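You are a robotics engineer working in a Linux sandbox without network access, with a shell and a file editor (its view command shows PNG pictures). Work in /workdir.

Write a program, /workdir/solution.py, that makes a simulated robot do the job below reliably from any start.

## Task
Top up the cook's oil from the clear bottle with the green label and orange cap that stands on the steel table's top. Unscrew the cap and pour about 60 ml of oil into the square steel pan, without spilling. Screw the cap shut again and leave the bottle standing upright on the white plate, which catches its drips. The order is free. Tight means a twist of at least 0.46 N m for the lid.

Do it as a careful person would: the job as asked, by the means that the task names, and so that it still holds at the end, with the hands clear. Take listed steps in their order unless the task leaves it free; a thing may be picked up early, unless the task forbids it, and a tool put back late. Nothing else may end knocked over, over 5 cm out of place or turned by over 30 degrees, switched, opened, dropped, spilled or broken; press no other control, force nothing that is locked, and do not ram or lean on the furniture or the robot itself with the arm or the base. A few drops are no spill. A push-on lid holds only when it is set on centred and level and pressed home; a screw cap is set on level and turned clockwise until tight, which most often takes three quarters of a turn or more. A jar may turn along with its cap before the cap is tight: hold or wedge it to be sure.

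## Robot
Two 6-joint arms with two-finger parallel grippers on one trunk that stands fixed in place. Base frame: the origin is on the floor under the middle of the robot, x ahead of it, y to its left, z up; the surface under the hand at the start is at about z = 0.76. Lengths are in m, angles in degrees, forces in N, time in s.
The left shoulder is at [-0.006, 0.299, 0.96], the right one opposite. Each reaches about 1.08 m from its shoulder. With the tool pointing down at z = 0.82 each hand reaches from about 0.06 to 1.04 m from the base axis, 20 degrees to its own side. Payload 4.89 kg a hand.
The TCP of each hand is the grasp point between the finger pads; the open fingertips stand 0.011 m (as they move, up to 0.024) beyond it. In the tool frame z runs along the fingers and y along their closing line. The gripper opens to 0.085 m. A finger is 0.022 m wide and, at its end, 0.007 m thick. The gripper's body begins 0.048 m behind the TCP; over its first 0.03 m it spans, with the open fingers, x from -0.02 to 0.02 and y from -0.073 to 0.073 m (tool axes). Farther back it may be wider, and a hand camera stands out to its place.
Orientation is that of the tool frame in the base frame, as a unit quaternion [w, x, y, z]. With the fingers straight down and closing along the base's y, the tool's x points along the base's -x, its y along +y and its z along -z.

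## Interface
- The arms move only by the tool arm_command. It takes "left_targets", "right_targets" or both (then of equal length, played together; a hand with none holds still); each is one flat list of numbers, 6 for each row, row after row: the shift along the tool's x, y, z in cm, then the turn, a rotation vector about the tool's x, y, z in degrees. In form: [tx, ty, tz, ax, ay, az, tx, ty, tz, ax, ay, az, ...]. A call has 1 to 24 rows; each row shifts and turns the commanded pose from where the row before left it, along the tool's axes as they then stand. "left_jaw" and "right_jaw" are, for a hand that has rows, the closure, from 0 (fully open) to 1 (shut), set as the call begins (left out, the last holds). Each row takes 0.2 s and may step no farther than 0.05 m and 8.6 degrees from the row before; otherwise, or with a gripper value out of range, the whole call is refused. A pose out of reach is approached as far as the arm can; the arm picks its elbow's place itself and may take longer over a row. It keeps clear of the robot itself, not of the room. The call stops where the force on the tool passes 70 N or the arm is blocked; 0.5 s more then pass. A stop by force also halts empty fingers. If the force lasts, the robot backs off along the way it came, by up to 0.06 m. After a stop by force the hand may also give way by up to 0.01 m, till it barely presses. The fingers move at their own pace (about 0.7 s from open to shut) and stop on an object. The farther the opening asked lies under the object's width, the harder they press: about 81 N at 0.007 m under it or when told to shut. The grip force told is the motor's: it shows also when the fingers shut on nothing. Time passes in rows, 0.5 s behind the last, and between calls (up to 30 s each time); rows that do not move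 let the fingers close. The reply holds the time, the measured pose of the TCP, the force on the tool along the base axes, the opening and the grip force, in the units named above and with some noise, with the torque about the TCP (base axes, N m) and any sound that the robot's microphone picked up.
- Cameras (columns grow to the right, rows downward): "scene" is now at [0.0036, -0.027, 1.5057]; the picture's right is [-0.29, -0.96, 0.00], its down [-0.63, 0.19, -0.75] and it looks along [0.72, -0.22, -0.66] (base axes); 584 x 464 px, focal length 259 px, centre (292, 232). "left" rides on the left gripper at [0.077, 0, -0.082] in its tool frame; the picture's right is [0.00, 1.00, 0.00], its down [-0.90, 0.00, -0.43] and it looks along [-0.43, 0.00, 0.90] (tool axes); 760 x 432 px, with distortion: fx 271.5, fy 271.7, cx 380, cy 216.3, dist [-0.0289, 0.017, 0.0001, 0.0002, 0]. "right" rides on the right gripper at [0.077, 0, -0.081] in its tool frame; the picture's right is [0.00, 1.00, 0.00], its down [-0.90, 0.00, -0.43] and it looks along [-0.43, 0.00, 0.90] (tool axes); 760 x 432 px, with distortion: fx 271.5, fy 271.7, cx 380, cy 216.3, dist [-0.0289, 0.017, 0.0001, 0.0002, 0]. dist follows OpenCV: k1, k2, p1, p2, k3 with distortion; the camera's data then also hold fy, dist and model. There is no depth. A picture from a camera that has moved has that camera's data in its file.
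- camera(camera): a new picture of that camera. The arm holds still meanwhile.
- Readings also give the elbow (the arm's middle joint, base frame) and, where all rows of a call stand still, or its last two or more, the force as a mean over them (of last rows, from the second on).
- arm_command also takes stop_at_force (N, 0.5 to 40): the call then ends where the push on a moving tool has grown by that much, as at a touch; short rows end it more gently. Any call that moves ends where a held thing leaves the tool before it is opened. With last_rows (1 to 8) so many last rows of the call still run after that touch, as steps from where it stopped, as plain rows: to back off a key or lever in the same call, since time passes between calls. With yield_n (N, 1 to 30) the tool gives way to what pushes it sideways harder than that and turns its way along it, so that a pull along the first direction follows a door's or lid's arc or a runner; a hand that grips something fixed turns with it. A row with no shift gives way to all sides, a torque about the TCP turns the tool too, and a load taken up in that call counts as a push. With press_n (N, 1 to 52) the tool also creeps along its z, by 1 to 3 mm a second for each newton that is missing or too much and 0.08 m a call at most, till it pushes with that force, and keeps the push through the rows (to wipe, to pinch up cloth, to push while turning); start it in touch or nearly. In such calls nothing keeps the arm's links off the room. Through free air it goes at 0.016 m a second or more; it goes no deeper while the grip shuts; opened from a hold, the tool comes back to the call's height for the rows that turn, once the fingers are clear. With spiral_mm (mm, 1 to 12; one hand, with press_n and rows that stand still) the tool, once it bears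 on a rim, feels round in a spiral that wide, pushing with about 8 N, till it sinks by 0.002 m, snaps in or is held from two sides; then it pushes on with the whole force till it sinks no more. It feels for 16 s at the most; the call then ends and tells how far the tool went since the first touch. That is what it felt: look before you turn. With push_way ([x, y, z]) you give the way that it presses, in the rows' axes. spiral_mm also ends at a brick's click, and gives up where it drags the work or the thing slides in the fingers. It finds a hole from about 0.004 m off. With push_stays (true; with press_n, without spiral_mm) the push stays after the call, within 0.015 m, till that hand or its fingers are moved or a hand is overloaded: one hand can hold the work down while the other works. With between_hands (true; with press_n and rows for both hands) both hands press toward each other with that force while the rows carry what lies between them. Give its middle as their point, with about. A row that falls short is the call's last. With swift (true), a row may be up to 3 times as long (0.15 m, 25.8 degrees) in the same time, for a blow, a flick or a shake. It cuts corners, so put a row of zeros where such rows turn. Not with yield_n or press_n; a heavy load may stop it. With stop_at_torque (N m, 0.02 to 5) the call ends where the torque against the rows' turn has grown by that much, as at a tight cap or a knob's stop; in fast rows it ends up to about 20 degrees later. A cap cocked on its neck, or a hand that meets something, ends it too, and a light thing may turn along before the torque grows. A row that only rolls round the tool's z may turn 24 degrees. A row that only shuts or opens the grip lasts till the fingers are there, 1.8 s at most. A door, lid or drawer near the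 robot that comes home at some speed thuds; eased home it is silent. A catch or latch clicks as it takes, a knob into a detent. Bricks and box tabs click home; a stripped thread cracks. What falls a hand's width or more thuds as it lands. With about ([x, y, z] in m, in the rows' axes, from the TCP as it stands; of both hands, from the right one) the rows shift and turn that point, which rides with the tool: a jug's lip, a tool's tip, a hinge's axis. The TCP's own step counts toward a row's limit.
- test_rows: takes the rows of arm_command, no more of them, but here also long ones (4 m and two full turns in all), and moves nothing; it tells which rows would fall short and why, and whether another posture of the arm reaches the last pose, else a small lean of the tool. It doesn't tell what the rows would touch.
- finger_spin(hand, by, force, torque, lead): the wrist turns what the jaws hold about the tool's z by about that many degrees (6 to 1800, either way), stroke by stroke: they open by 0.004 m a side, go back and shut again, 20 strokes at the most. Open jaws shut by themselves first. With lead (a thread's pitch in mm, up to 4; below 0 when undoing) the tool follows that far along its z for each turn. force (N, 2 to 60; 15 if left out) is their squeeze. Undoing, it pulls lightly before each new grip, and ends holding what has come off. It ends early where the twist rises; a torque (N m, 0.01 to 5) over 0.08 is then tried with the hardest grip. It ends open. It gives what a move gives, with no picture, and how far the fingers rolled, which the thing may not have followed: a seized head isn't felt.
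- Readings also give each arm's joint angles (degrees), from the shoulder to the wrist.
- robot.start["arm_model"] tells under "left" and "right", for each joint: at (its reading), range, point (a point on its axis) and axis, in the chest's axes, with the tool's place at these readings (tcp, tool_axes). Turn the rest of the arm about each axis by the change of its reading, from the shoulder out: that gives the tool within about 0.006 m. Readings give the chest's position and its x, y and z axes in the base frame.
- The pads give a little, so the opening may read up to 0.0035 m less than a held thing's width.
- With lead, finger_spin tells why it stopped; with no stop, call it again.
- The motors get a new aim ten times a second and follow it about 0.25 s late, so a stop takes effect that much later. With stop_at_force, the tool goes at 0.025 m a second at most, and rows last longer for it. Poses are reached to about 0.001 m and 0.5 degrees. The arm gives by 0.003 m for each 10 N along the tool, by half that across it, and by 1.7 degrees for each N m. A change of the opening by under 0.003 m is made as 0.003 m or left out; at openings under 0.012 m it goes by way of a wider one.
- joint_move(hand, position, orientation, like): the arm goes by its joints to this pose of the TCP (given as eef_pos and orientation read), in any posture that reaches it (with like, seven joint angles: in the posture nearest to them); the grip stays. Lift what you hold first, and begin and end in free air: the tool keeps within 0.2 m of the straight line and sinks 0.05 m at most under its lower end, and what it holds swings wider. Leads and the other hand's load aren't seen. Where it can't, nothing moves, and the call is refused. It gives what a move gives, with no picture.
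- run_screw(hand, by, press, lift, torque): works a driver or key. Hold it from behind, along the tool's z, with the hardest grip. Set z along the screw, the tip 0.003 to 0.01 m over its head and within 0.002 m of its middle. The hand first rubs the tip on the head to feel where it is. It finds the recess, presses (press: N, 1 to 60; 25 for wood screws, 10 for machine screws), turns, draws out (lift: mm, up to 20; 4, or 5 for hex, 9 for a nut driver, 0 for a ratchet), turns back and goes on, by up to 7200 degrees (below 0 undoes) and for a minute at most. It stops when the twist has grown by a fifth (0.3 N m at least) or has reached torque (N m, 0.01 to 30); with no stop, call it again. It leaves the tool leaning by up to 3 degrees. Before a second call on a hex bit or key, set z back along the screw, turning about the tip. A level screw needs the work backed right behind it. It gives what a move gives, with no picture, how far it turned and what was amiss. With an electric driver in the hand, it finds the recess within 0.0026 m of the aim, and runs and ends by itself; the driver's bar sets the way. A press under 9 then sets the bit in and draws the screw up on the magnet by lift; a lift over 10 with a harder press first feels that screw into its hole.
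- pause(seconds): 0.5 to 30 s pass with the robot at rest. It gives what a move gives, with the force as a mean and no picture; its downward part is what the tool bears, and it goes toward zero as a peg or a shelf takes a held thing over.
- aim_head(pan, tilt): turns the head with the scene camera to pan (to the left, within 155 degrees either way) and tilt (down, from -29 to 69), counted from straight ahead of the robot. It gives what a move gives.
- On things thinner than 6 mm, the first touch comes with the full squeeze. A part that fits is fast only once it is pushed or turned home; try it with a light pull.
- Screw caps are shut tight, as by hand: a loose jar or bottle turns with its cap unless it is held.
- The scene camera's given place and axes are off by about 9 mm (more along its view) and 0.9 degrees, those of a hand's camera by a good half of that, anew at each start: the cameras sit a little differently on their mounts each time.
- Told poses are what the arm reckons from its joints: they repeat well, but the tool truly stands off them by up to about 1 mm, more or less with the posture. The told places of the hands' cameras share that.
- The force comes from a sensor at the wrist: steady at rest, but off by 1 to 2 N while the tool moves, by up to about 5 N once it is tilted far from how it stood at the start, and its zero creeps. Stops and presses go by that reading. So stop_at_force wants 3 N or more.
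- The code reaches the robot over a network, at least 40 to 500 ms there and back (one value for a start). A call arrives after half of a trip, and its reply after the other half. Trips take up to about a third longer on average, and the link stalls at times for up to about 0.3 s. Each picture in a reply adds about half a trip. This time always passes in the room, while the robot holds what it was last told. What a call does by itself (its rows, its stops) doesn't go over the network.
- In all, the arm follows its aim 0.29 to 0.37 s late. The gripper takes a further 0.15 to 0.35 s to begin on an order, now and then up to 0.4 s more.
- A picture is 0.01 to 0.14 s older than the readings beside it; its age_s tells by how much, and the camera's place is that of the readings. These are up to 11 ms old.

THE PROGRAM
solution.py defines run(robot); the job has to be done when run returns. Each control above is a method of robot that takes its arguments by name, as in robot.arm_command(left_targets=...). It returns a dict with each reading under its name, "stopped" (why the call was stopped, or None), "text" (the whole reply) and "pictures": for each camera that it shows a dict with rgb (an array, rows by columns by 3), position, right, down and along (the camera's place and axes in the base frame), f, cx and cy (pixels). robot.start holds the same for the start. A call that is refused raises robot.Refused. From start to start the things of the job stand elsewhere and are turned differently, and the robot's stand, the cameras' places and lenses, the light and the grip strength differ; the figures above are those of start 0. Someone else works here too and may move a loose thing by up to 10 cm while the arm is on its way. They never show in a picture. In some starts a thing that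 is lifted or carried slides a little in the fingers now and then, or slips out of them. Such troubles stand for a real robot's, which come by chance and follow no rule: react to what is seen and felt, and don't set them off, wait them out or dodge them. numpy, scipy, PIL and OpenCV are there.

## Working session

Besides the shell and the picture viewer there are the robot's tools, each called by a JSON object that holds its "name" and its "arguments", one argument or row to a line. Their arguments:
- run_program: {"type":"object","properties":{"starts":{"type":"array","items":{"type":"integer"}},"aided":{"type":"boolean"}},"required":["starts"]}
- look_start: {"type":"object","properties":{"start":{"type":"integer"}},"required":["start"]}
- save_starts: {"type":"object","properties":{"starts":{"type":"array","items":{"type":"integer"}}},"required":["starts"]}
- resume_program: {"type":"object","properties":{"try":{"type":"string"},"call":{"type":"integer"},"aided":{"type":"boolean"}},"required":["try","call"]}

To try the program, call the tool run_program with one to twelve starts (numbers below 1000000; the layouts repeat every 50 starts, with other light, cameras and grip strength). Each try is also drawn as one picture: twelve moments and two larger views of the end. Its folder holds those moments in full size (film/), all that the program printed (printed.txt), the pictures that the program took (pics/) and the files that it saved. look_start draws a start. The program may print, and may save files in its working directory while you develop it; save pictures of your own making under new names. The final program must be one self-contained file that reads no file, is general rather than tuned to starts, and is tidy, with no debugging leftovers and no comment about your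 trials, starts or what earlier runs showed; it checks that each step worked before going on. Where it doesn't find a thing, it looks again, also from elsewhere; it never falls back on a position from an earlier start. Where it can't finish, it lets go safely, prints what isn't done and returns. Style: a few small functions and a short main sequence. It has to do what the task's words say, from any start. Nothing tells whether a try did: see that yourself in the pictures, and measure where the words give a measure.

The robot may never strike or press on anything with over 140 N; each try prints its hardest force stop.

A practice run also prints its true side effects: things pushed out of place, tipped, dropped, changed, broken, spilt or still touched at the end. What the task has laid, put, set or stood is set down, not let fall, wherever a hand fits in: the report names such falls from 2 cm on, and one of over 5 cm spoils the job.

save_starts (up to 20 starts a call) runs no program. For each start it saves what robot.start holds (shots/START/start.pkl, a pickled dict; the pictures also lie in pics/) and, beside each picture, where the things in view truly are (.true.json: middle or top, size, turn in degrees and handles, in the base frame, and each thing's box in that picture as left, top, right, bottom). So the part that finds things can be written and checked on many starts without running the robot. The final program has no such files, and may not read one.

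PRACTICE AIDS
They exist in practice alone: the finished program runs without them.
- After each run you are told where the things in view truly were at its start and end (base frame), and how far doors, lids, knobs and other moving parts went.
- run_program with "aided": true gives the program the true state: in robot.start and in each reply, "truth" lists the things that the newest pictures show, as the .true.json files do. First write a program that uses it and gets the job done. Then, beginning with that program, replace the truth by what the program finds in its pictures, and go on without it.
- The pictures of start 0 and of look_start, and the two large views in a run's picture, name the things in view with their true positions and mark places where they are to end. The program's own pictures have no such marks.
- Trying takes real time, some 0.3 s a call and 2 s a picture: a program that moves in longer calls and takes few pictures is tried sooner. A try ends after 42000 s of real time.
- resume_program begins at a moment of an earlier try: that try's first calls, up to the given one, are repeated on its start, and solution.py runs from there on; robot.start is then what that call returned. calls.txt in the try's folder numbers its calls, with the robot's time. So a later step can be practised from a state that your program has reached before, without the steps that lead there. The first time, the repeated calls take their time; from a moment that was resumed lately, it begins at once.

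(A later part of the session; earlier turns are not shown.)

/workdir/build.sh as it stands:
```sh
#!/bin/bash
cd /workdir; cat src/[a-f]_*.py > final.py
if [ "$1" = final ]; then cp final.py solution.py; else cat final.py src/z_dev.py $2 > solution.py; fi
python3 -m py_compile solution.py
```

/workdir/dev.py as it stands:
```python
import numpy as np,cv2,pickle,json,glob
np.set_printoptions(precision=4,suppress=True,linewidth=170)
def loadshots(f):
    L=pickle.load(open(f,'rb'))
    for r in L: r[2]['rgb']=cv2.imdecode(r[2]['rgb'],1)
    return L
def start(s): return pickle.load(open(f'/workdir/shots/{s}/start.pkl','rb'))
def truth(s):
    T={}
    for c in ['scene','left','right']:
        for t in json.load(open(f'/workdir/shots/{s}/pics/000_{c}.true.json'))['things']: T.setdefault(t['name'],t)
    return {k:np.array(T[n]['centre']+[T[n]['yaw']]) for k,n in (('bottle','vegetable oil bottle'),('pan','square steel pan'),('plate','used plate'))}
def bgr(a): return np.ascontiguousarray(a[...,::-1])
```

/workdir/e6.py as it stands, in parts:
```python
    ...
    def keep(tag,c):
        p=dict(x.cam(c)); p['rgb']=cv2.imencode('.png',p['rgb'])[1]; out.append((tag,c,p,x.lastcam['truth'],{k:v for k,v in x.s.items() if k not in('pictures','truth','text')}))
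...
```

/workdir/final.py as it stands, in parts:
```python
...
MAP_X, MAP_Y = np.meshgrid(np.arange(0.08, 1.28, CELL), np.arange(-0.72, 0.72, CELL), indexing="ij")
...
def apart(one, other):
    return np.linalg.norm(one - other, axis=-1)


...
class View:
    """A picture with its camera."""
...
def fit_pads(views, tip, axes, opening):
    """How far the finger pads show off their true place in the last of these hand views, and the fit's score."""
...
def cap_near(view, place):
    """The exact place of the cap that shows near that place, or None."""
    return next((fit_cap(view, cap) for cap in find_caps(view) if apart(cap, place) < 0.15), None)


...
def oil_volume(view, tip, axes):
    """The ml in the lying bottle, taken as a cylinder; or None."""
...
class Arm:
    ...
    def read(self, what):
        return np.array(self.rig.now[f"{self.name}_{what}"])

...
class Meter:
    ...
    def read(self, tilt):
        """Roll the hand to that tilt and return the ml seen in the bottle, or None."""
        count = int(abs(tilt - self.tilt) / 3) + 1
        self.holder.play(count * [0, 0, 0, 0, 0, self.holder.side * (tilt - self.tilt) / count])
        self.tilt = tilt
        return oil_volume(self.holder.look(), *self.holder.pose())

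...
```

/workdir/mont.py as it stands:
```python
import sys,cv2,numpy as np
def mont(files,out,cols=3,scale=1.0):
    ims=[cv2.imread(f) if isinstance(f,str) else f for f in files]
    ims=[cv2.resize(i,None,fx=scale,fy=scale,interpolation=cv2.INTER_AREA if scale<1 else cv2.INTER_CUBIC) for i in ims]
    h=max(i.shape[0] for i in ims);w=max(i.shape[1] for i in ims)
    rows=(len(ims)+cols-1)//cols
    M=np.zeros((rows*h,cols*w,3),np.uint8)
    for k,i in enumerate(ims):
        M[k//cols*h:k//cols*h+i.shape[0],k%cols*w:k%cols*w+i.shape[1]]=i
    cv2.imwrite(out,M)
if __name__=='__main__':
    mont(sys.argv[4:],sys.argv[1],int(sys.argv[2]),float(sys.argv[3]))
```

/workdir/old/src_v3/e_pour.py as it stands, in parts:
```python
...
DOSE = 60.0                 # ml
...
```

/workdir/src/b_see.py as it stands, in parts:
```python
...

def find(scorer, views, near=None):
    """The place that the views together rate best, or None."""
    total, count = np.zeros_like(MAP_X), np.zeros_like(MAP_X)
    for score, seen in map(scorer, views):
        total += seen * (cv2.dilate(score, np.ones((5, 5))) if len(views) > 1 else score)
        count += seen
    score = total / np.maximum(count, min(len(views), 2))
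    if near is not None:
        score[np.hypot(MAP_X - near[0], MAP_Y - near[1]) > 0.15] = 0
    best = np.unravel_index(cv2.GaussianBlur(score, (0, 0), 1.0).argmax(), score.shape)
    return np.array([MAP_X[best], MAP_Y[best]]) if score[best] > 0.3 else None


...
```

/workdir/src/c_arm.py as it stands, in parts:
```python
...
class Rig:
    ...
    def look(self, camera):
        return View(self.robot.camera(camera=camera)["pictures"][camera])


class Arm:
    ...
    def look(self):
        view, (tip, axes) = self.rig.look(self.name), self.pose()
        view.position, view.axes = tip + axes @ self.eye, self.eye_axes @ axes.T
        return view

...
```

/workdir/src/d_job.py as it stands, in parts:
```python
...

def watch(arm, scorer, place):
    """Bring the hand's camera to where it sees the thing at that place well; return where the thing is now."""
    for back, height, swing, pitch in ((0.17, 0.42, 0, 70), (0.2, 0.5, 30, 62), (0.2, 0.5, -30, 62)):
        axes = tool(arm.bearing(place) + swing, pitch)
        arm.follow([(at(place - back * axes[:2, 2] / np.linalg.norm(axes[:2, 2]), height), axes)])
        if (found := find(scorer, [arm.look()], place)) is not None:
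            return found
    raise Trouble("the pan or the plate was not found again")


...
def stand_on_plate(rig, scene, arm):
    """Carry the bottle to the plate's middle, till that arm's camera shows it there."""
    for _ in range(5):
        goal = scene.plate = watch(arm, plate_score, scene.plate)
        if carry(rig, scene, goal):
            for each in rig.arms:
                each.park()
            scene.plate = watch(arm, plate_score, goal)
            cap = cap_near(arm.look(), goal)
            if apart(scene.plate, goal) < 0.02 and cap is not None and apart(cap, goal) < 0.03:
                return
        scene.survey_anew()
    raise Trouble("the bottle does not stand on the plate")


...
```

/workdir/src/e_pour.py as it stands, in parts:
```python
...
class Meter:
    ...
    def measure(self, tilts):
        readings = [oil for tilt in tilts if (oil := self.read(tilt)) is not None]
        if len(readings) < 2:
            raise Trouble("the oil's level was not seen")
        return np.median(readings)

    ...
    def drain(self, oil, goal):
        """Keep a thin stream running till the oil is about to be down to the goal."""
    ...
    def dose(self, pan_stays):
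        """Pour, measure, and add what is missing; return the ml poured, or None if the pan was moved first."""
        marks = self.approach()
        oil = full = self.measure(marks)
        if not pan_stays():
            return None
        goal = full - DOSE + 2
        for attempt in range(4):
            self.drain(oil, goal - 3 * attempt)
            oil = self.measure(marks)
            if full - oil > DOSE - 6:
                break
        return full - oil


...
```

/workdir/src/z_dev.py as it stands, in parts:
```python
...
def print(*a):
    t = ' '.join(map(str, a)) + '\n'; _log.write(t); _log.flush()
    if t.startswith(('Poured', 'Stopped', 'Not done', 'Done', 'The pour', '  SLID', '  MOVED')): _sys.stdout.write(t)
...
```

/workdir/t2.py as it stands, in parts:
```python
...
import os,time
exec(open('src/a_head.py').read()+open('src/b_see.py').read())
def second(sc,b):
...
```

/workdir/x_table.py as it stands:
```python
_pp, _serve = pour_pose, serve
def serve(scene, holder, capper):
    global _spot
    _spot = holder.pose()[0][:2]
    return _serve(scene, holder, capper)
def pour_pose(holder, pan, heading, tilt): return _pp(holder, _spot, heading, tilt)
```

```bash
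cd /workdir; cat > k2.py <<'E'
from dev import *
exec(open('final.py').read())
import time
def pose(now,h): return np.array(now[h+'_eef_pos']),Rotation.from_quat(np.roll(now[h+'_orientation'],-1)).as_matrix()
for s,true in ((2,90),(7,68),(9,72),(11,74),(13,57),(12,0)):
    L=loadshots(f'data/r12/{s}.pkl'); S=start(s); M={}
    def V(x,eye,ea):
        v=View(x[2]); t,a=pose(x[4],x[1]); v.position,v.axes=t+a@eye,ea@a.T; return v
    for h in ('left','right'):
        v=View(S['pictures'][h]); t,a=pose(S,h); eye,ea=(v.position-t)@a,v.axes@a
        X=[x for x in L if x[1]==h and x[4][h+'_gripper_width']>0.084][:3]
        t0=time.time(); sh,sc=fit_pads([V(x,eye,ea) for x in X],*pose(X[-1][4],h),X[-1][4][h+'_gripper_width'])
        M[h]=(eye-sh@pose(X[-1][4],h)[1],ea); print(s,h,M[h][0],round(sc,2),round(time.time()-t0,2),end=' | ')
    print()
    o=[];c=[]
    for x in L:
        if x[0].startswith('read<'): o.append(oil_volume(V(x,*M[x[1]]),*pose(x[4],x[1])))
        if x[0].startswith(('sight_cap','grip_cap')):
            b=[t_ for t_ in x[3] if 'bottle' in t_['name'] or t_['name']=='lid']
            if b:
                p=np.array(b[-1]['centre'][:2]); g=cap_near(V(x,*M[x[1]]),p); c.append(None if g is None else round(float(apart(g,p))*1000,1))
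    print('  ',true,[None if v is None else round(v) for v in o]); print('  ',c)
E
python3 k2.py
```

```text
2 left [ 0.0821 -0.0004 -0.0878] 0.78 0.38 | 2 right [ 0.0786 -0.0019 -0.0855] 0.74 0.25 | 
   90 [954, 953, 954, 959, 957, 957, 957, 955, 940, 921, 910, 902, 904, 902, 901, 904, 900, 899, 896, 882, 861, 861, 868, 866]
   [4.3, 3.4, 0.3, 0.5, 0.4, 0.3, 0.5, 0.3, 1.0, 1.2]
7 left [ 0.0779 -0.0026 -0.0782] 0.84 0.24 | 7 right [ 0.0806 -0.0022 -0.0841] 0.77 0.24 | 
   68 [929, 933, 936, 942, 939, 945, 934, 943, 928, 907, 893, 889, 889, 870, 875, 865, 869, 868]
   [2.3, 0.3, 1.4, 1.9, 1.1, 1.2, 1.1, 1.2, 1.2, 1.4]
9 left [ 0.0785  0.0019 -0.0907] 0.67 0.26 | 9 right [ 0.0761 -0.0067 -0.0777] 0.8 0.26 | 
   72 [889, 899, 903, 898, 898, 899, 904, 900, 901, 868, 858, 846, 843, 838, 826, 825, 822, 831]
   [3.8, 2.8, 1.2, 1.4, 2.5, 1.6, 1.6, 1.0, 1.2, 0.8, 0.6, 1.3]
11 left [ 0.0785  0.0044 -0.092 ] 0.73 0.26 | 11 right [ 0.0781 -0.0038 -0.0711] 0.8 0.23 | 
   74 [848, 852, 820, 823, 823, 825, 826, 827, 832, 820, 827, 820, 798, 775, 760, 756, 754, 755, 750, 752, 750]
   [2.8, 0.9, 2.3, 1.3, 0.5, 0.6, 1.3, 0.4, 2.0, 1.9, 1.6, 1.0]
13 left [ 0.0772 -0.0019 -0.0792] 0.68 0.28 | 13 right [ 0.0769  0.0011 -0.0794] 0.76 0.24 | 
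   57 [1080, 1079, 1077, 1072, 1060, 1056, 1046, 1051, 1046, 1049, 1046, 1043, 1038, 1032, 1040, 1036, 1028, 1027, 1020, 1019, 1018, 1022]
   [4.2, 3.3, 0.8, 1.4, 0.6, 0.6, 0.9, 2.9, 0.4, 0.5, 0.5, 0.9]
12 left [ 0.08   -0.0007 -0.0823] 0.73 0.32 | 12 right [ 0.0785  0.0008 -0.083 ] 0.63 0.25 | 
   0 []
   [3.0, 2.8, 0.6, 0.7, 3.5, 2.2, 0.5, 0.5, 3.4, 1.6, 0.2, 0.7, 2.6, 2.6, 0.4, 0.8, 2.8, 2.4, 0.4, 0.4, 3.8, 2.2, 0.5, 0.9]
```

{"name": "run_program", "arguments": {
  "starts": [4,5,12],
  "aided": true
}}

```text
start 4: the program ran to its end; ended at 285 s after 185 calls; force stops 0; side effects: none; picture: runs/013_start4/film.png
truly, at the start (base frame, m): vegetable oil bottle middle [0.909, 0.106, 0.896], turned 9.0 degrees; square steel pan middle [0.69, 0.176, 0.81], turned -124.0 degrees; used plate middle [0.586, -0.161, 0.77], turned -84.0 degrees; egg middle [0.354, 0.262, 0.856], turned 1.0 degrees; egg middle [0.383, 0.321, 0.84], turned -20.0 degrees; egg middle [0.374, 0.243, 0.82], turned -7.0 degrees; egg middle [0.412, 0.294, 0.82], turned 135.0 degrees
truly, at the end (base frame, m): vegetable oil bottle middle [0.588, -0.16, 0.903], turned -62.0 degrees; square steel pan middle [0.69, 0.176, 0.81], turned -124.0 degrees; used plate middle [0.586, -0.161, 0.77], turned -84.0 degrees; lid middle [0.588, -0.16, 1.034], turned 45.0 degrees; egg middle [0.354, 0.262, 0.856], turned 1.0 degrees; egg middle [0.383, 0.321, 0.84], turned -20.0 degrees; egg middle [0.46, 0.42, 0.838], turned -32.0 degrees; egg middle [0.412, 0.294, 0.82], turned 135.0 degrees; egg middle [0.415, 0.359, 0.82], turned -18.0 degrees; egg middle [0.46, 0.379, 0.822], turned 93.0 degrees; steel basin middle [0.453, 0.311, 0.822], turned -90.0 degrees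; egg middle [0.372, 0.383, 0.826], turned 90.0 degrees
Poured about 58 ml.
Done.

start 5: the program ran to its end; ended at 311 s after 191 calls; force stops 0; side effects: none; picture: runs/013_start5/film.png
truly, at the start (base frame, m): vegetable oil bottle middle [0.456, -0.199, 0.896], turned -32.0 degrees; square steel pan middle [0.71, -0.276, 0.81], turned 56.0 degrees; used plate middle [0.831, 0.243, 0.77], turned 19.0 degrees; lid middle [0.456, -0.199, 1.027], turned -32.0 degrees; small white bowl middle [0.54, -0.369, 0.791], turned 90.0 degrees; eggshell chip middle [0.57, -0.284, 0.762], turned 90.0 degrees
truly, at the end (base frame, m): vegetable oil bottle middle [0.833, 0.246, 0.903], turned -31.0 degrees; square steel pan middle [0.71, -0.276, 0.81], turned 56.0 degrees; used plate middle [0.831, 0.243, 0.77], turned 19.0 degrees; lid middle [0.833, 0.246, 1.034], turned 92.0 degrees
  SLID left vegetable oil bottle [ 0.0126 -0.0019  0.0028] [ 0.0096 -0.0003  0.004 ]
Poured about 59 ml.
Done.

start 12: the program ran to its end; ended at 313 s after 188 calls; force stops 0; side effects: none; picture: runs/013_start12/film.png
truly, at the start (base frame, m): vegetable oil bottle middle [0.861, 0.139, 0.896], turned 175.0 degrees; square steel pan middle [0.64, 0.226, 0.81], turned -124.0 degrees; used plate middle [0.519, -0.255, 0.77], turned -89.0 degrees; egg middle [0.304, 0.312, 0.856], turned 1.0 degrees
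truly, at the end (base frame, m): vegetable oil bottle middle [0.523, -0.255, 0.903], turned 112.0 degrees; square steel pan middle [0.64, 0.226, 0.81], turned -124.0 degrees; used plate middle [0.519, -0.255, 0.77], turned -89.0 degrees; lid middle [0.523, -0.255, 1.034], turned -151.0 degrees; egg middle [0.304, 0.312, 0.856], turned 1.0 degrees; egg middle [0.333, 0.371, 0.84], turned -20.0 degrees
Poured about 69 ml.
Done.
```

```bash
cd /workdir; mkdir -p data/r13; for s in 4 5 12; do cp runs/013_start$s/shots.pkl data/r13/$s.pkl; cp runs/013_start$s/log.txt data/r13/$s.txt; echo == $s; grep -E '^=|^Pou|SLID|MOVED' data/r13/$s.txt | cut -c1-130; done
```

```text
== 4
= fit_pads (array([-0.0027, -0.002 , -0.0004]), np.float32(0.7423572)) 
= calibrate None [ 0.0747  0.0021 -0.0813]
= fit_pads (array([-0.0035, -0.0024, -0.0024]), np.float32(0.7646324)) 
= calibrate None [ 0.0721  0.0028 -0.0823]
= find [0.688 0.172] pan_score
= find [ 0.588 -0.16 ] plate_score
= survey None (array([0.9135, 0.1033]), array([0.688, 0.172]), array([ 0.588, -0.16 ]), 7)
= choose_work_spot (array([0.576, 0.   ]), np.int64(45)) 
= choose_carrier left 70
= cap_near [0.9086 0.1045] 
= cap_near [0.9087 0.1049] 
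= route (array([ 0.84, -0.02]), 0.04) 
= set_down True 
= carry True 
= find [0.688 0.172] pan_score
= find [ 0.588 -0.164] plate_score
= survey None (array([ 0.5808, -0.0014]), array([0.688, 0.172]), array([ 0.588, -0.164]), 7)
= cap_near [0.5766 0.0008] 
= cap_near [0.5763 0.0008] 
= bottle_turn 78.7674 
= bottle_turn 45.0651 
= find_ring [0.5762 0.0005] 
= find [0.688 0.176] pan_score
= route (array([ 0.72, -0.02]), 0.08) 
= find [0.688 0.176] pan_score
= find [0.688 0.176] pan_score
= find [0.688 0.176] pan_score
= read 804.0601 aim 72.00 tilt 71.99 t 143.4
= read 809.9738 aim 74.00 tilt 73.99 t 144.5
= read 819.2673 aim 76.00 tilt 75.79 t 145.6
= read 827.2322 aim 78.00 tilt 77.91 t 146.6
= read 809.6394 aim 80.00 tilt 79.96 t 147.7
= read 811.9696 aim 82.00 tilt 82.07 t 148.7
= approach [82.2326 82.7326 83.2326 83.7326] 
= read 807.4776 aim 82.23 tilt 82.46 t 149.8
= read 802.9785 aim 82.73 tilt 82.81 t 150.8
= read 806.6442 aim 83.23 tilt 83.22 t 151.9
= read 805.0162 aim 83.73 tilt 83.72 t 153.0
= measure 805.8302 
= find [0.688 0.176] pan_score
= read 807.1223 aim 84.67 tilt 84.52 t 154.6
= read 805.0399 aim 84.67 tilt 84.52 t 155.6
= read 804.419 aim 84.97 tilt 84.98 t 156.7
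= read 802.3309 aim 84.97 tilt 84.98 t 157.8
= read 796.8286 aim 85.27 tilt 85.18 t 158.8
= read 794.7366 aim 85.27 tilt 85.18 t 159.9
= read 782.5879 aim 85.57 tilt 85.60 t 160.9
= read 775.0607 aim 85.57 tilt 85.72 t 162.0
= read 770.8576 aim 85.57 tilt 85.72 t 163.1
= read 760.3437 aim 85.57 tilt 85.72 t 164.1
= read 757.1881 aim 85.57 tilt 85.72 t 165.2
= read 755.084 aim 85.57 tilt 85.72 t 166.2
= read 754.0318 aim 85.57 tilt 85.72 t 167.3
= read 751.9273 aim 85.87 tilt 85.72 t 168.3
= read 750.875 aim 85.87 tilt 85.72 t 169.4
= read 748.7701 aim 85.87 tilt 85.72 t 170.4
= read 738.6328 aim 82.23 tilt 82.31 t 171.7
= read 746.2537 aim 82.73 tilt 82.73 t 172.8
= read 749.1155 aim 83.23 tilt 82.89 t 174.0
= read 750.7788 aim 83.73 tilt 83.83 t 175.1
= measure 747.6846 
= set_down True 
Poured about 58 ml.
= find_ring [0.5774 0.0026] 
= tighten True 
= find [ 0.588 -0.16 ] plate_score
= choose_carrier right 90
= cap_near [0.5793 0.0028] 
= cap_near [0.5789 0.0027] 
= route (array([ 0.58, -0.02]), 0.08) 
= set_down True 
= carry True 
= find [ 0.588 -0.16 ] plate_score
= cap_near [ 0.5996 -0.1541] 
== 5
= fit_pads (array([-0.0032, -0.0008,  0.    ]), np.float32(0.8383493)) 
= calibrate None [ 0.0736  0.0003 -0.0806]
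= fit_pads (array([ 0.    , -0.0032,  0.0031]), np.float32(0.8097291)) 
= calibrate None [ 0.0786  0.003  -0.0787]
= find [ 0.708 -0.272] pan_score
= find [0.836 0.248] plate_score
= survey None (array([ 0.46  , -0.2001]), array([ 0.708, -0.272]), array([0.836, 0.248]), 7)
= choose_work_spot (array([ 0.72 , -0.016]), np.int64(-45)) 
= choose_carrier right 90
= cap_near [ 0.4567 -0.1994] 
= cap_near [ 0.4567 -0.1993] 
= route (array([ 0.46, -0.18]), 0.08) 
= set_down True 
= carry True 
= find [ 0.708 -0.268] pan_score
= find [0.836 0.248] plate_score
= survey None (array([ 0.7371, -0.0134]), array([ 0.708, -0.268]), array([0.836, 0.248]), 7)
= cap_near [ 0.7204 -0.014 ] 
= cap_near [ 0.7202 -0.0139] 
= bottle_turn -30.6357 
= bottle_turn 46.6442 
= find_ring [ 0.7219 -0.0145] 
= find [ 0.716 -0.276] pan_score
= route (array([ 0.72, -0.08]), 0.08) 
= find [ 0.716 -0.276] pan_score
= find [ 0.716 -0.276] pan_score
= find [ 0.716 -0.276] pan_score
= read 981.0324 aim 72.00 tilt 71.88 t 143.6
= read 985.705 aim 74.00 tilt 73.91 t 144.7
= read 963.3943 aim 76.00 tilt 75.77 t 145.7
= read 967.7027 aim 78.00 tilt 77.95 t 146.8
= approach [78.8249 79.3249 79.8249 80.3249] 
= read 961.7807 aim 78.82 tilt 78.65 t 147.8
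  SLID left vegetable oil bottle [ 0.0126 -0.0019  0.0028] [ 0.0096 -0.0003  0.004 ]
= read 967.5476 aim 79.32 tilt 79.28 t 148.9
= read 968.827 aim 79.82 tilt 79.50 t 150.0
= read 967.9767 aim 80.32 tilt 80.26 t 151.0
= measure 967.7622 
= find [ 0.716 -0.276] pan_score
= read 970.7317 aim 81.12 tilt 81.06 t 152.6
= read 968.803 aim 81.12 tilt 81.06 t 153.7
= read 968.803 aim 81.42 tilt 81.06 t 154.7
= read 967.838 aim 81.42 tilt 81.06 t 155.8
= read 961.3932 aim 81.72 tilt 81.53 t 156.8
= read 961.3932 aim 81.72 tilt 81.53 t 157.9
= read 957.6964 aim 82.02 tilt 81.94 t 158.9
= read 947.8848 aim 82.02 tilt 81.96 t 160.0
= read 947.8848 aim 82.02 tilt 81.96 t 161.0
= read 945.9152 aim 82.32 tilt 81.96 t 162.0
= read 943.9441 aim 82.32 tilt 81.96 t 163.1
= read 940.0709 aim 82.62 tilt 82.41 t 164.1
= read 929.1371 aim 82.62 tilt 82.45 t 165.2
= read 927.1436 aim 82.62 tilt 82.45 t 166.2
= read 925.1487 aim 82.62 tilt 82.45 t 167.3
= read 924.1507 aim 82.62 tilt 82.45 t 168.3
= read 916.0913 aim 82.92 tilt 82.80 t 169.4
= read 914.0827 aim 82.92 tilt 82.80 t 170.4
= read 910.0614 aim 82.92 tilt 82.80 t 171.5
= read 903.1243 aim 78.82 tilt 78.74 t 172.8
= read 909.2436 aim 79.32 tilt 79.15 t 173.8
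= read 912.6686 aim 79.82 tilt 79.92 t 174.9
= read 907.791 aim 80.32 tilt 79.92 t 175.9
= measure 908.5173 
= set_down True 
Poured about 59 ml.
= find_ring [ 0.7237 -0.0166] 
= tighten True 
= find [0.832 0.244] plate_score
= choose_carrier left 90
= cap_near [ 0.7227 -0.0167] 
= cap_near [ 0.7228 -0.0165] 
= route (array([0.72, 0.06]), 0.08) 
= set_down True 
= carry True 
= find None plate_score
= find None plate_score
= find [0.828 0.244] plate_score
= cap_near [0.8394 0.238 ] 
== 12
= fit_pads (array([0.0025, 0.0011, 0.0008]), np.float32(0.8215027)) 
= calibrate None [ 0.08   -0.0007 -0.0822]
= fit_pads (array([ 0.0026, -0.001 , -0.0006]), np.float32(0.68414104)) 
= calibrate None [ 0.0785  0.0008 -0.0827]
= find [0.648 0.228] pan_score
= find [ 0.528 -0.252] plate_score
= survey None (array([0.8666, 0.1409]), array([0.648, 0.228]), array([ 0.528, -0.252]), 7)
= choose_work_spot (array([ 0.576, -0.016]), np.int64(45)) 
= choose_carrier left 70
= cap_near [0.8648 0.1379] 
= cap_near [0.8635 0.1382] 
= route (array([0.84, 0.1 ]), 0.04) 
= set_down True 
= carry True 
= find [0.648 0.228] pan_score
= find [ 0.524 -0.252] plate_score
= survey None (array([ 0.5785, -0.0127]), array([0.648, 0.228]), array([ 0.524, -0.252]), 7)
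= cap_near [ 0.5724 -0.0146] 
= cap_near [ 0.5718 -0.0146] 
= bottle_turn 62.955 
= bottle_turn 46.6914 
= find_ring [ 0.5719 -0.0135] 
= find [0.644 0.224] pan_score
= route (array([0.56, 0.02]), 0.08) 
= find [0.644 0.224] pan_score
= find [0.644 0.228] pan_score
= find [0.644 0.228] pan_score
= read 1052.7908 aim 72.00 tilt 71.87 t 154.6
= read 1052.7942 aim 74.00 tilt 74.10 t 156.0
= read 1059.5398 aim 76.00 tilt 76.34 t 157.4
= approach [76.8153 77.3153 77.8153 78.3153] 
= read 1058.1964 aim 76.82 tilt 77.01 t 158.9
= read 1057.2629 aim 77.32 tilt 77.26 t 160.3
= read 1060.6588 aim 77.82 tilt 77.88 t 161.7
= read 1052.7216 aim 78.32 tilt 78.30 t 163.1
= measure 1057.7296 
= find [0.644 0.228] pan_score
= read 1056.2077 aim 79.15 tilt 79.16 t 165.3
= read 1054.4667 aim 79.15 tilt 79.16 t 166.8
= read 1051.273 aim 79.45 tilt 79.52 t 168.2
= read 1038.8186 aim 79.45 tilt 79.52 t 169.6
= read 1040.6072 aim 79.45 tilt 79.52 t 171.0
= read 1033.2653 aim 79.75 tilt 79.80 t 172.4
= read 1026.9101 aim 79.75 tilt 79.80 t 173.9
= read 1018.6902 aim 79.75 tilt 79.80 t 175.3
= read 1016.8562 aim 79.75 tilt 79.80 t 176.7
= read 1020.4643 aim 80.05 tilt 80.20 t 178.2
= read 1016.7703 aim 80.05 tilt 80.20 t 179.6
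= read 1004.6968 aim 80.05 tilt 80.20 t 181.0
= read 1007.7976 aim 76.82 tilt 76.79 t 182.6
= read 1015.5917 aim 77.32 tilt 77.39 t 184.1
= read 1012.4693 aim 77.82 tilt 77.69 t 185.5
= read 1012.2566 aim 78.32 tilt 78.39 t 186.9
= measure 1012.3629 
= read 1004.9764 aim 80.15 tilt 80.36 t 188.3
= read 1004.0411 aim 80.15 tilt 80.36 t 189.7
= read 1002.1687 aim 80.45 tilt 80.36 t 191.1
= read 1001.2316 aim 80.45 tilt 80.36 t 192.6
= read 991.4785 aim 80.75 tilt 80.79 t 194.0
= read 988.9244 aim 76.82 tilt 76.98 t 195.7
= read 988.8458 aim 77.32 tilt 77.46 t 197.3
= read 993.1509 aim 77.82 tilt 77.69 t 198.7
= read 985.476 aim 78.32 tilt 78.51 t 200.1
= measure 988.8851 
= set_down True 
Poured about 69 ml.
= find_ring [ 0.5731 -0.0123] 
= tighten True 
= find [ 0.524 -0.252] plate_score
= choose_carrier right 90
= cap_near [ 0.5734 -0.0119] 
= cap_near [ 0.5737 -0.0127] 
= route (array([ 0.56, -0.02]), 0.08) 
= set_down True 
= carry True 
= find [ 0.52  -0.252] plate_score
= cap_near [ 0.5379 -0.2481] 
```

View /workdir/runs/013_start12/film.png

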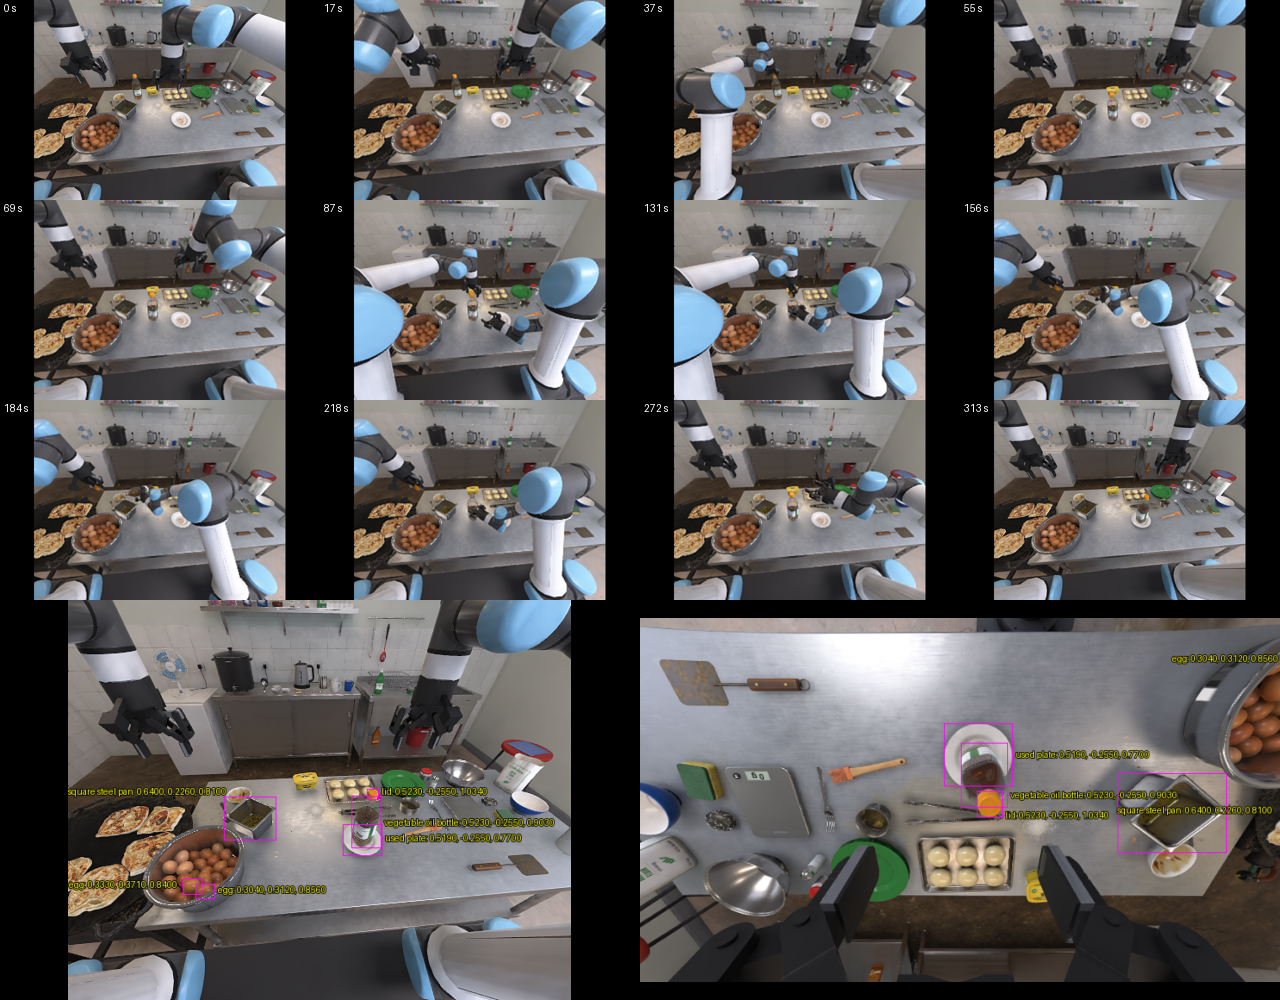

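```bash
cd /workdir; cat > k3.py <<'E'
from dev import *
from mont import mont
ims=[]
for s in (12,5):
    L=loadshots(f'data/r13/{s}.pkl')
    P=[x for x in L if x[0].startswith('pan_stays')]; R=[x for x in L if x[0].startswith('read<drain')]
    ims+=[bgr(P[-1][2]['rgb']),bgr(R[7][2]['rgb'])]
    W=[x for x in L if x[0].startswith('watch<stand')]
    ims+=[bgr(W[1][2]['rgb'])]
mont([ims[i] for i in (0,3,1,4,2,5)],'v/m.png',2,1)
E
python3 k3.py
```

```text
(no output)
```

View /workdir/v/m.png

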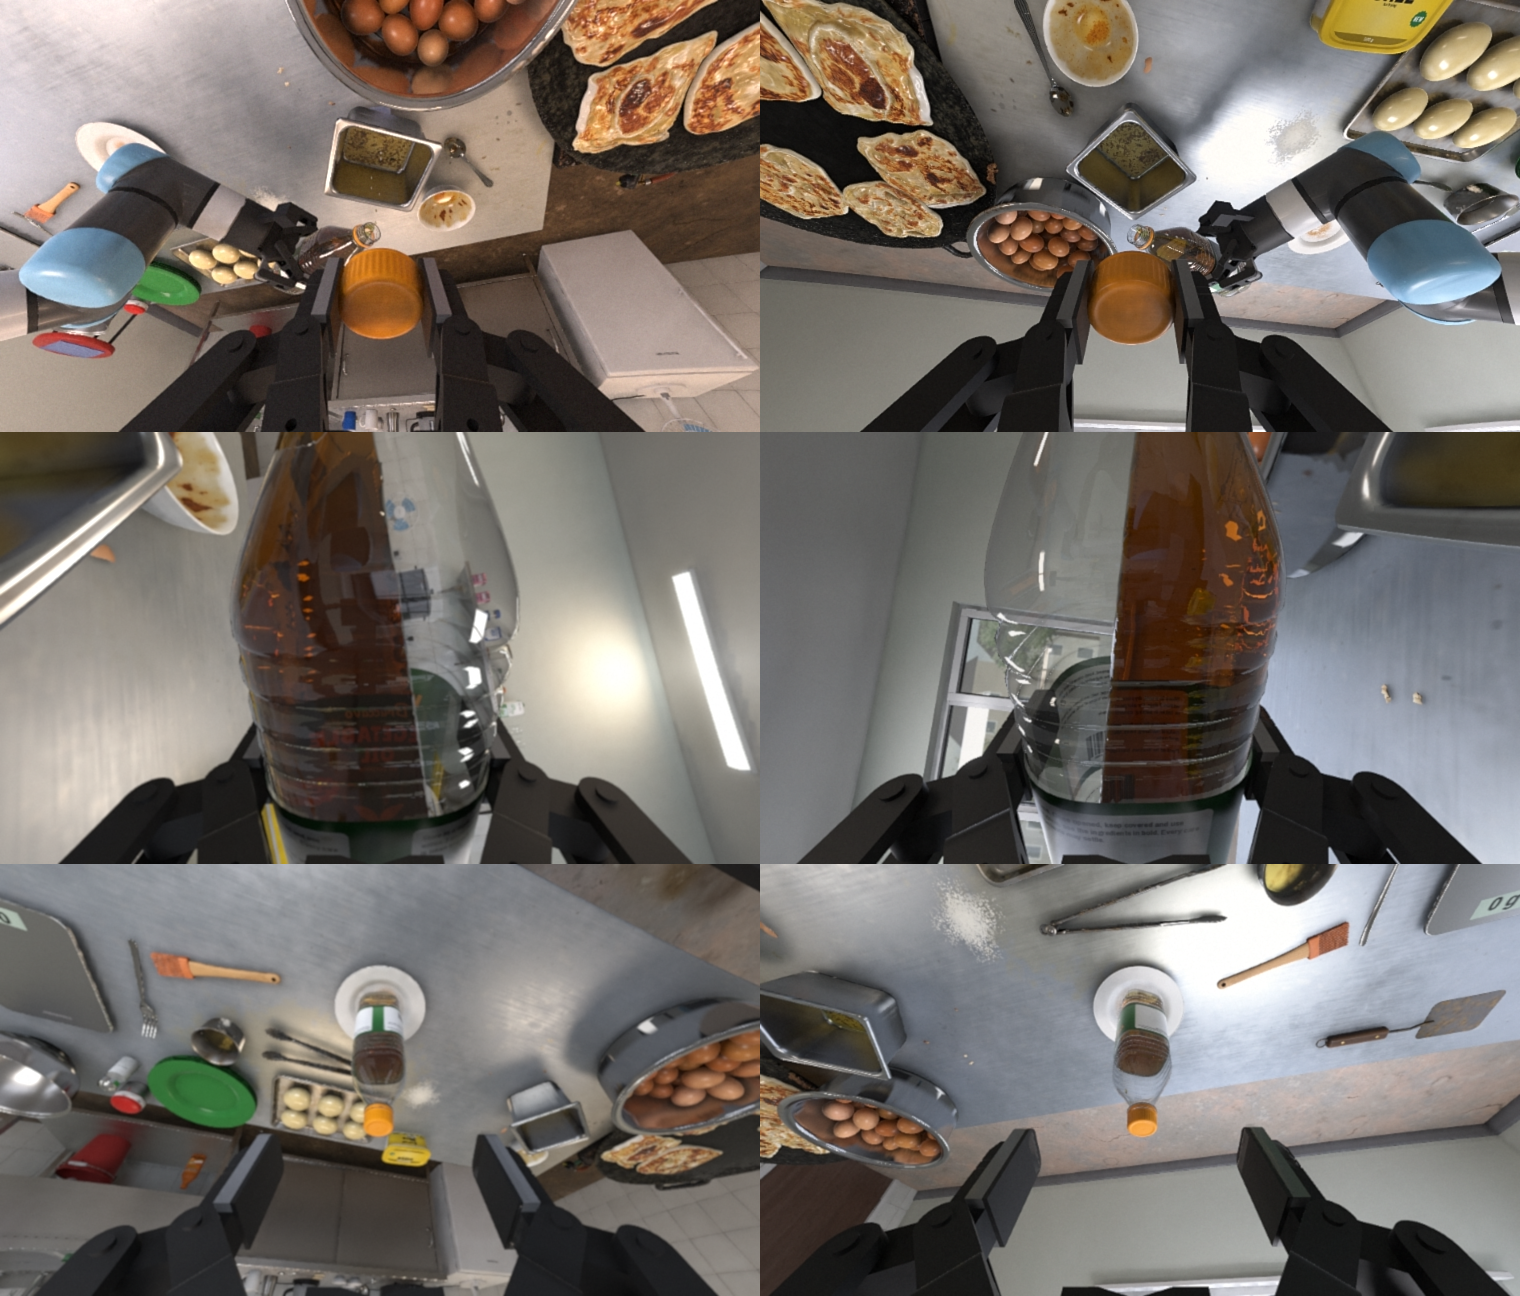

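```bash
cd /workdir; cat > k4.py <<'E'
from dev import *
import sys
exec(open('final.py').read())
for f in sys.argv[1:]:
    L=loadshots(f); T={}
    for x in L:
        for t in x[3]: T[t['name']]=np.array(t['centre'][:2])
        if x[0].startswith('watch'):
            sc,nm=(plate_score,'used plate') if 'stand' in x[0] else (pan_score,'square steel pan')
            s,seen=sc(View(x[2])); s=s*seen; d=np.hypot(MAP_X-T[nm][0],MAP_Y-T[nm][1])
            print(f[5:-4],nm[-5:],'%.2f else %.2f'%(s[d<0.02].max(),s[(d>0.03)&(d<0.15)].max()),end=' | ')
    print()
E
python3 k4.py data/r13/*.pkl
```

```text
r13/12 l pan 0.83 else 0.47 | r13/12 plate 0.89 else 0.36 | r13/12 plate 0.43 else 0.19 | 
r13/4 l pan 0.80 else 0.45 | r13/4 plate 0.90 else 0.29 | r13/4 plate 0.35 else 0.16 | 
r13/5 l pan 0.88 else 0.47 | r13/5 plate 0.77 else 0.29 | r13/5 plate 0.30 else 0.16 | r13/5 plate 0.29 else 0.18 | r13/5 plate 0.38 else 0.21 | 
```

```bash
cd /workdir; python3 - <<'E'
def sub(f,a,b):
    s=open(f).read(); assert a in s,a; open(f,'w').write(s.replace(a,b))
sub('src/b_see.py','def find(scorer, views, near=None):','def find(scorer, views, near=None, least=0.3):')
sub('src/b_see.py','if score[best] > 0.3 else','if score[best] > least else')
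sub('src/d_job.py','def watch(arm, scorer, place):','def watch(arm, scorer, place, least=0.3):')
sub('src/d_job.py','find(scorer, [arm.look()], place))','find(scorer, [arm.look()], place, least))')
sub('src/d_job.py','scene.plate = watch(arm, plate_score, goal)','scene.plate = watch(arm, plate_score, goal, least=0.2)')
sub('src/e_pour.py','''        goal = full - DOSE + 2
        for attempt in range(4):
            self.drain(oil, goal - 3 * attempt)
            oil = self.measure(marks)
            if full - oil > DOSE - 6:''','''        for margin in (3, 4, 1, -3):
            self.drain(oil, full - DOSE + margin)
            oil = self.measure(marks)
            if full - oil > DOSE - 6:''')
E
cat > keep.sh <<'E'
#!/bin/bash
# keep.sh NNN: copy logs and shots of a run
cd /workdir; n=$((10#$1)); mkdir -p data/r$n
for d in runs/$1_start*; do s=${d##*start}; cp $d/shots.pkl data/r$n/$s.pkl; cp $d/log.txt data/r$n/$s.txt; done
E
chmod +x keep.sh; ./build.sh dev x_table.py
```

```text
(no output)
```

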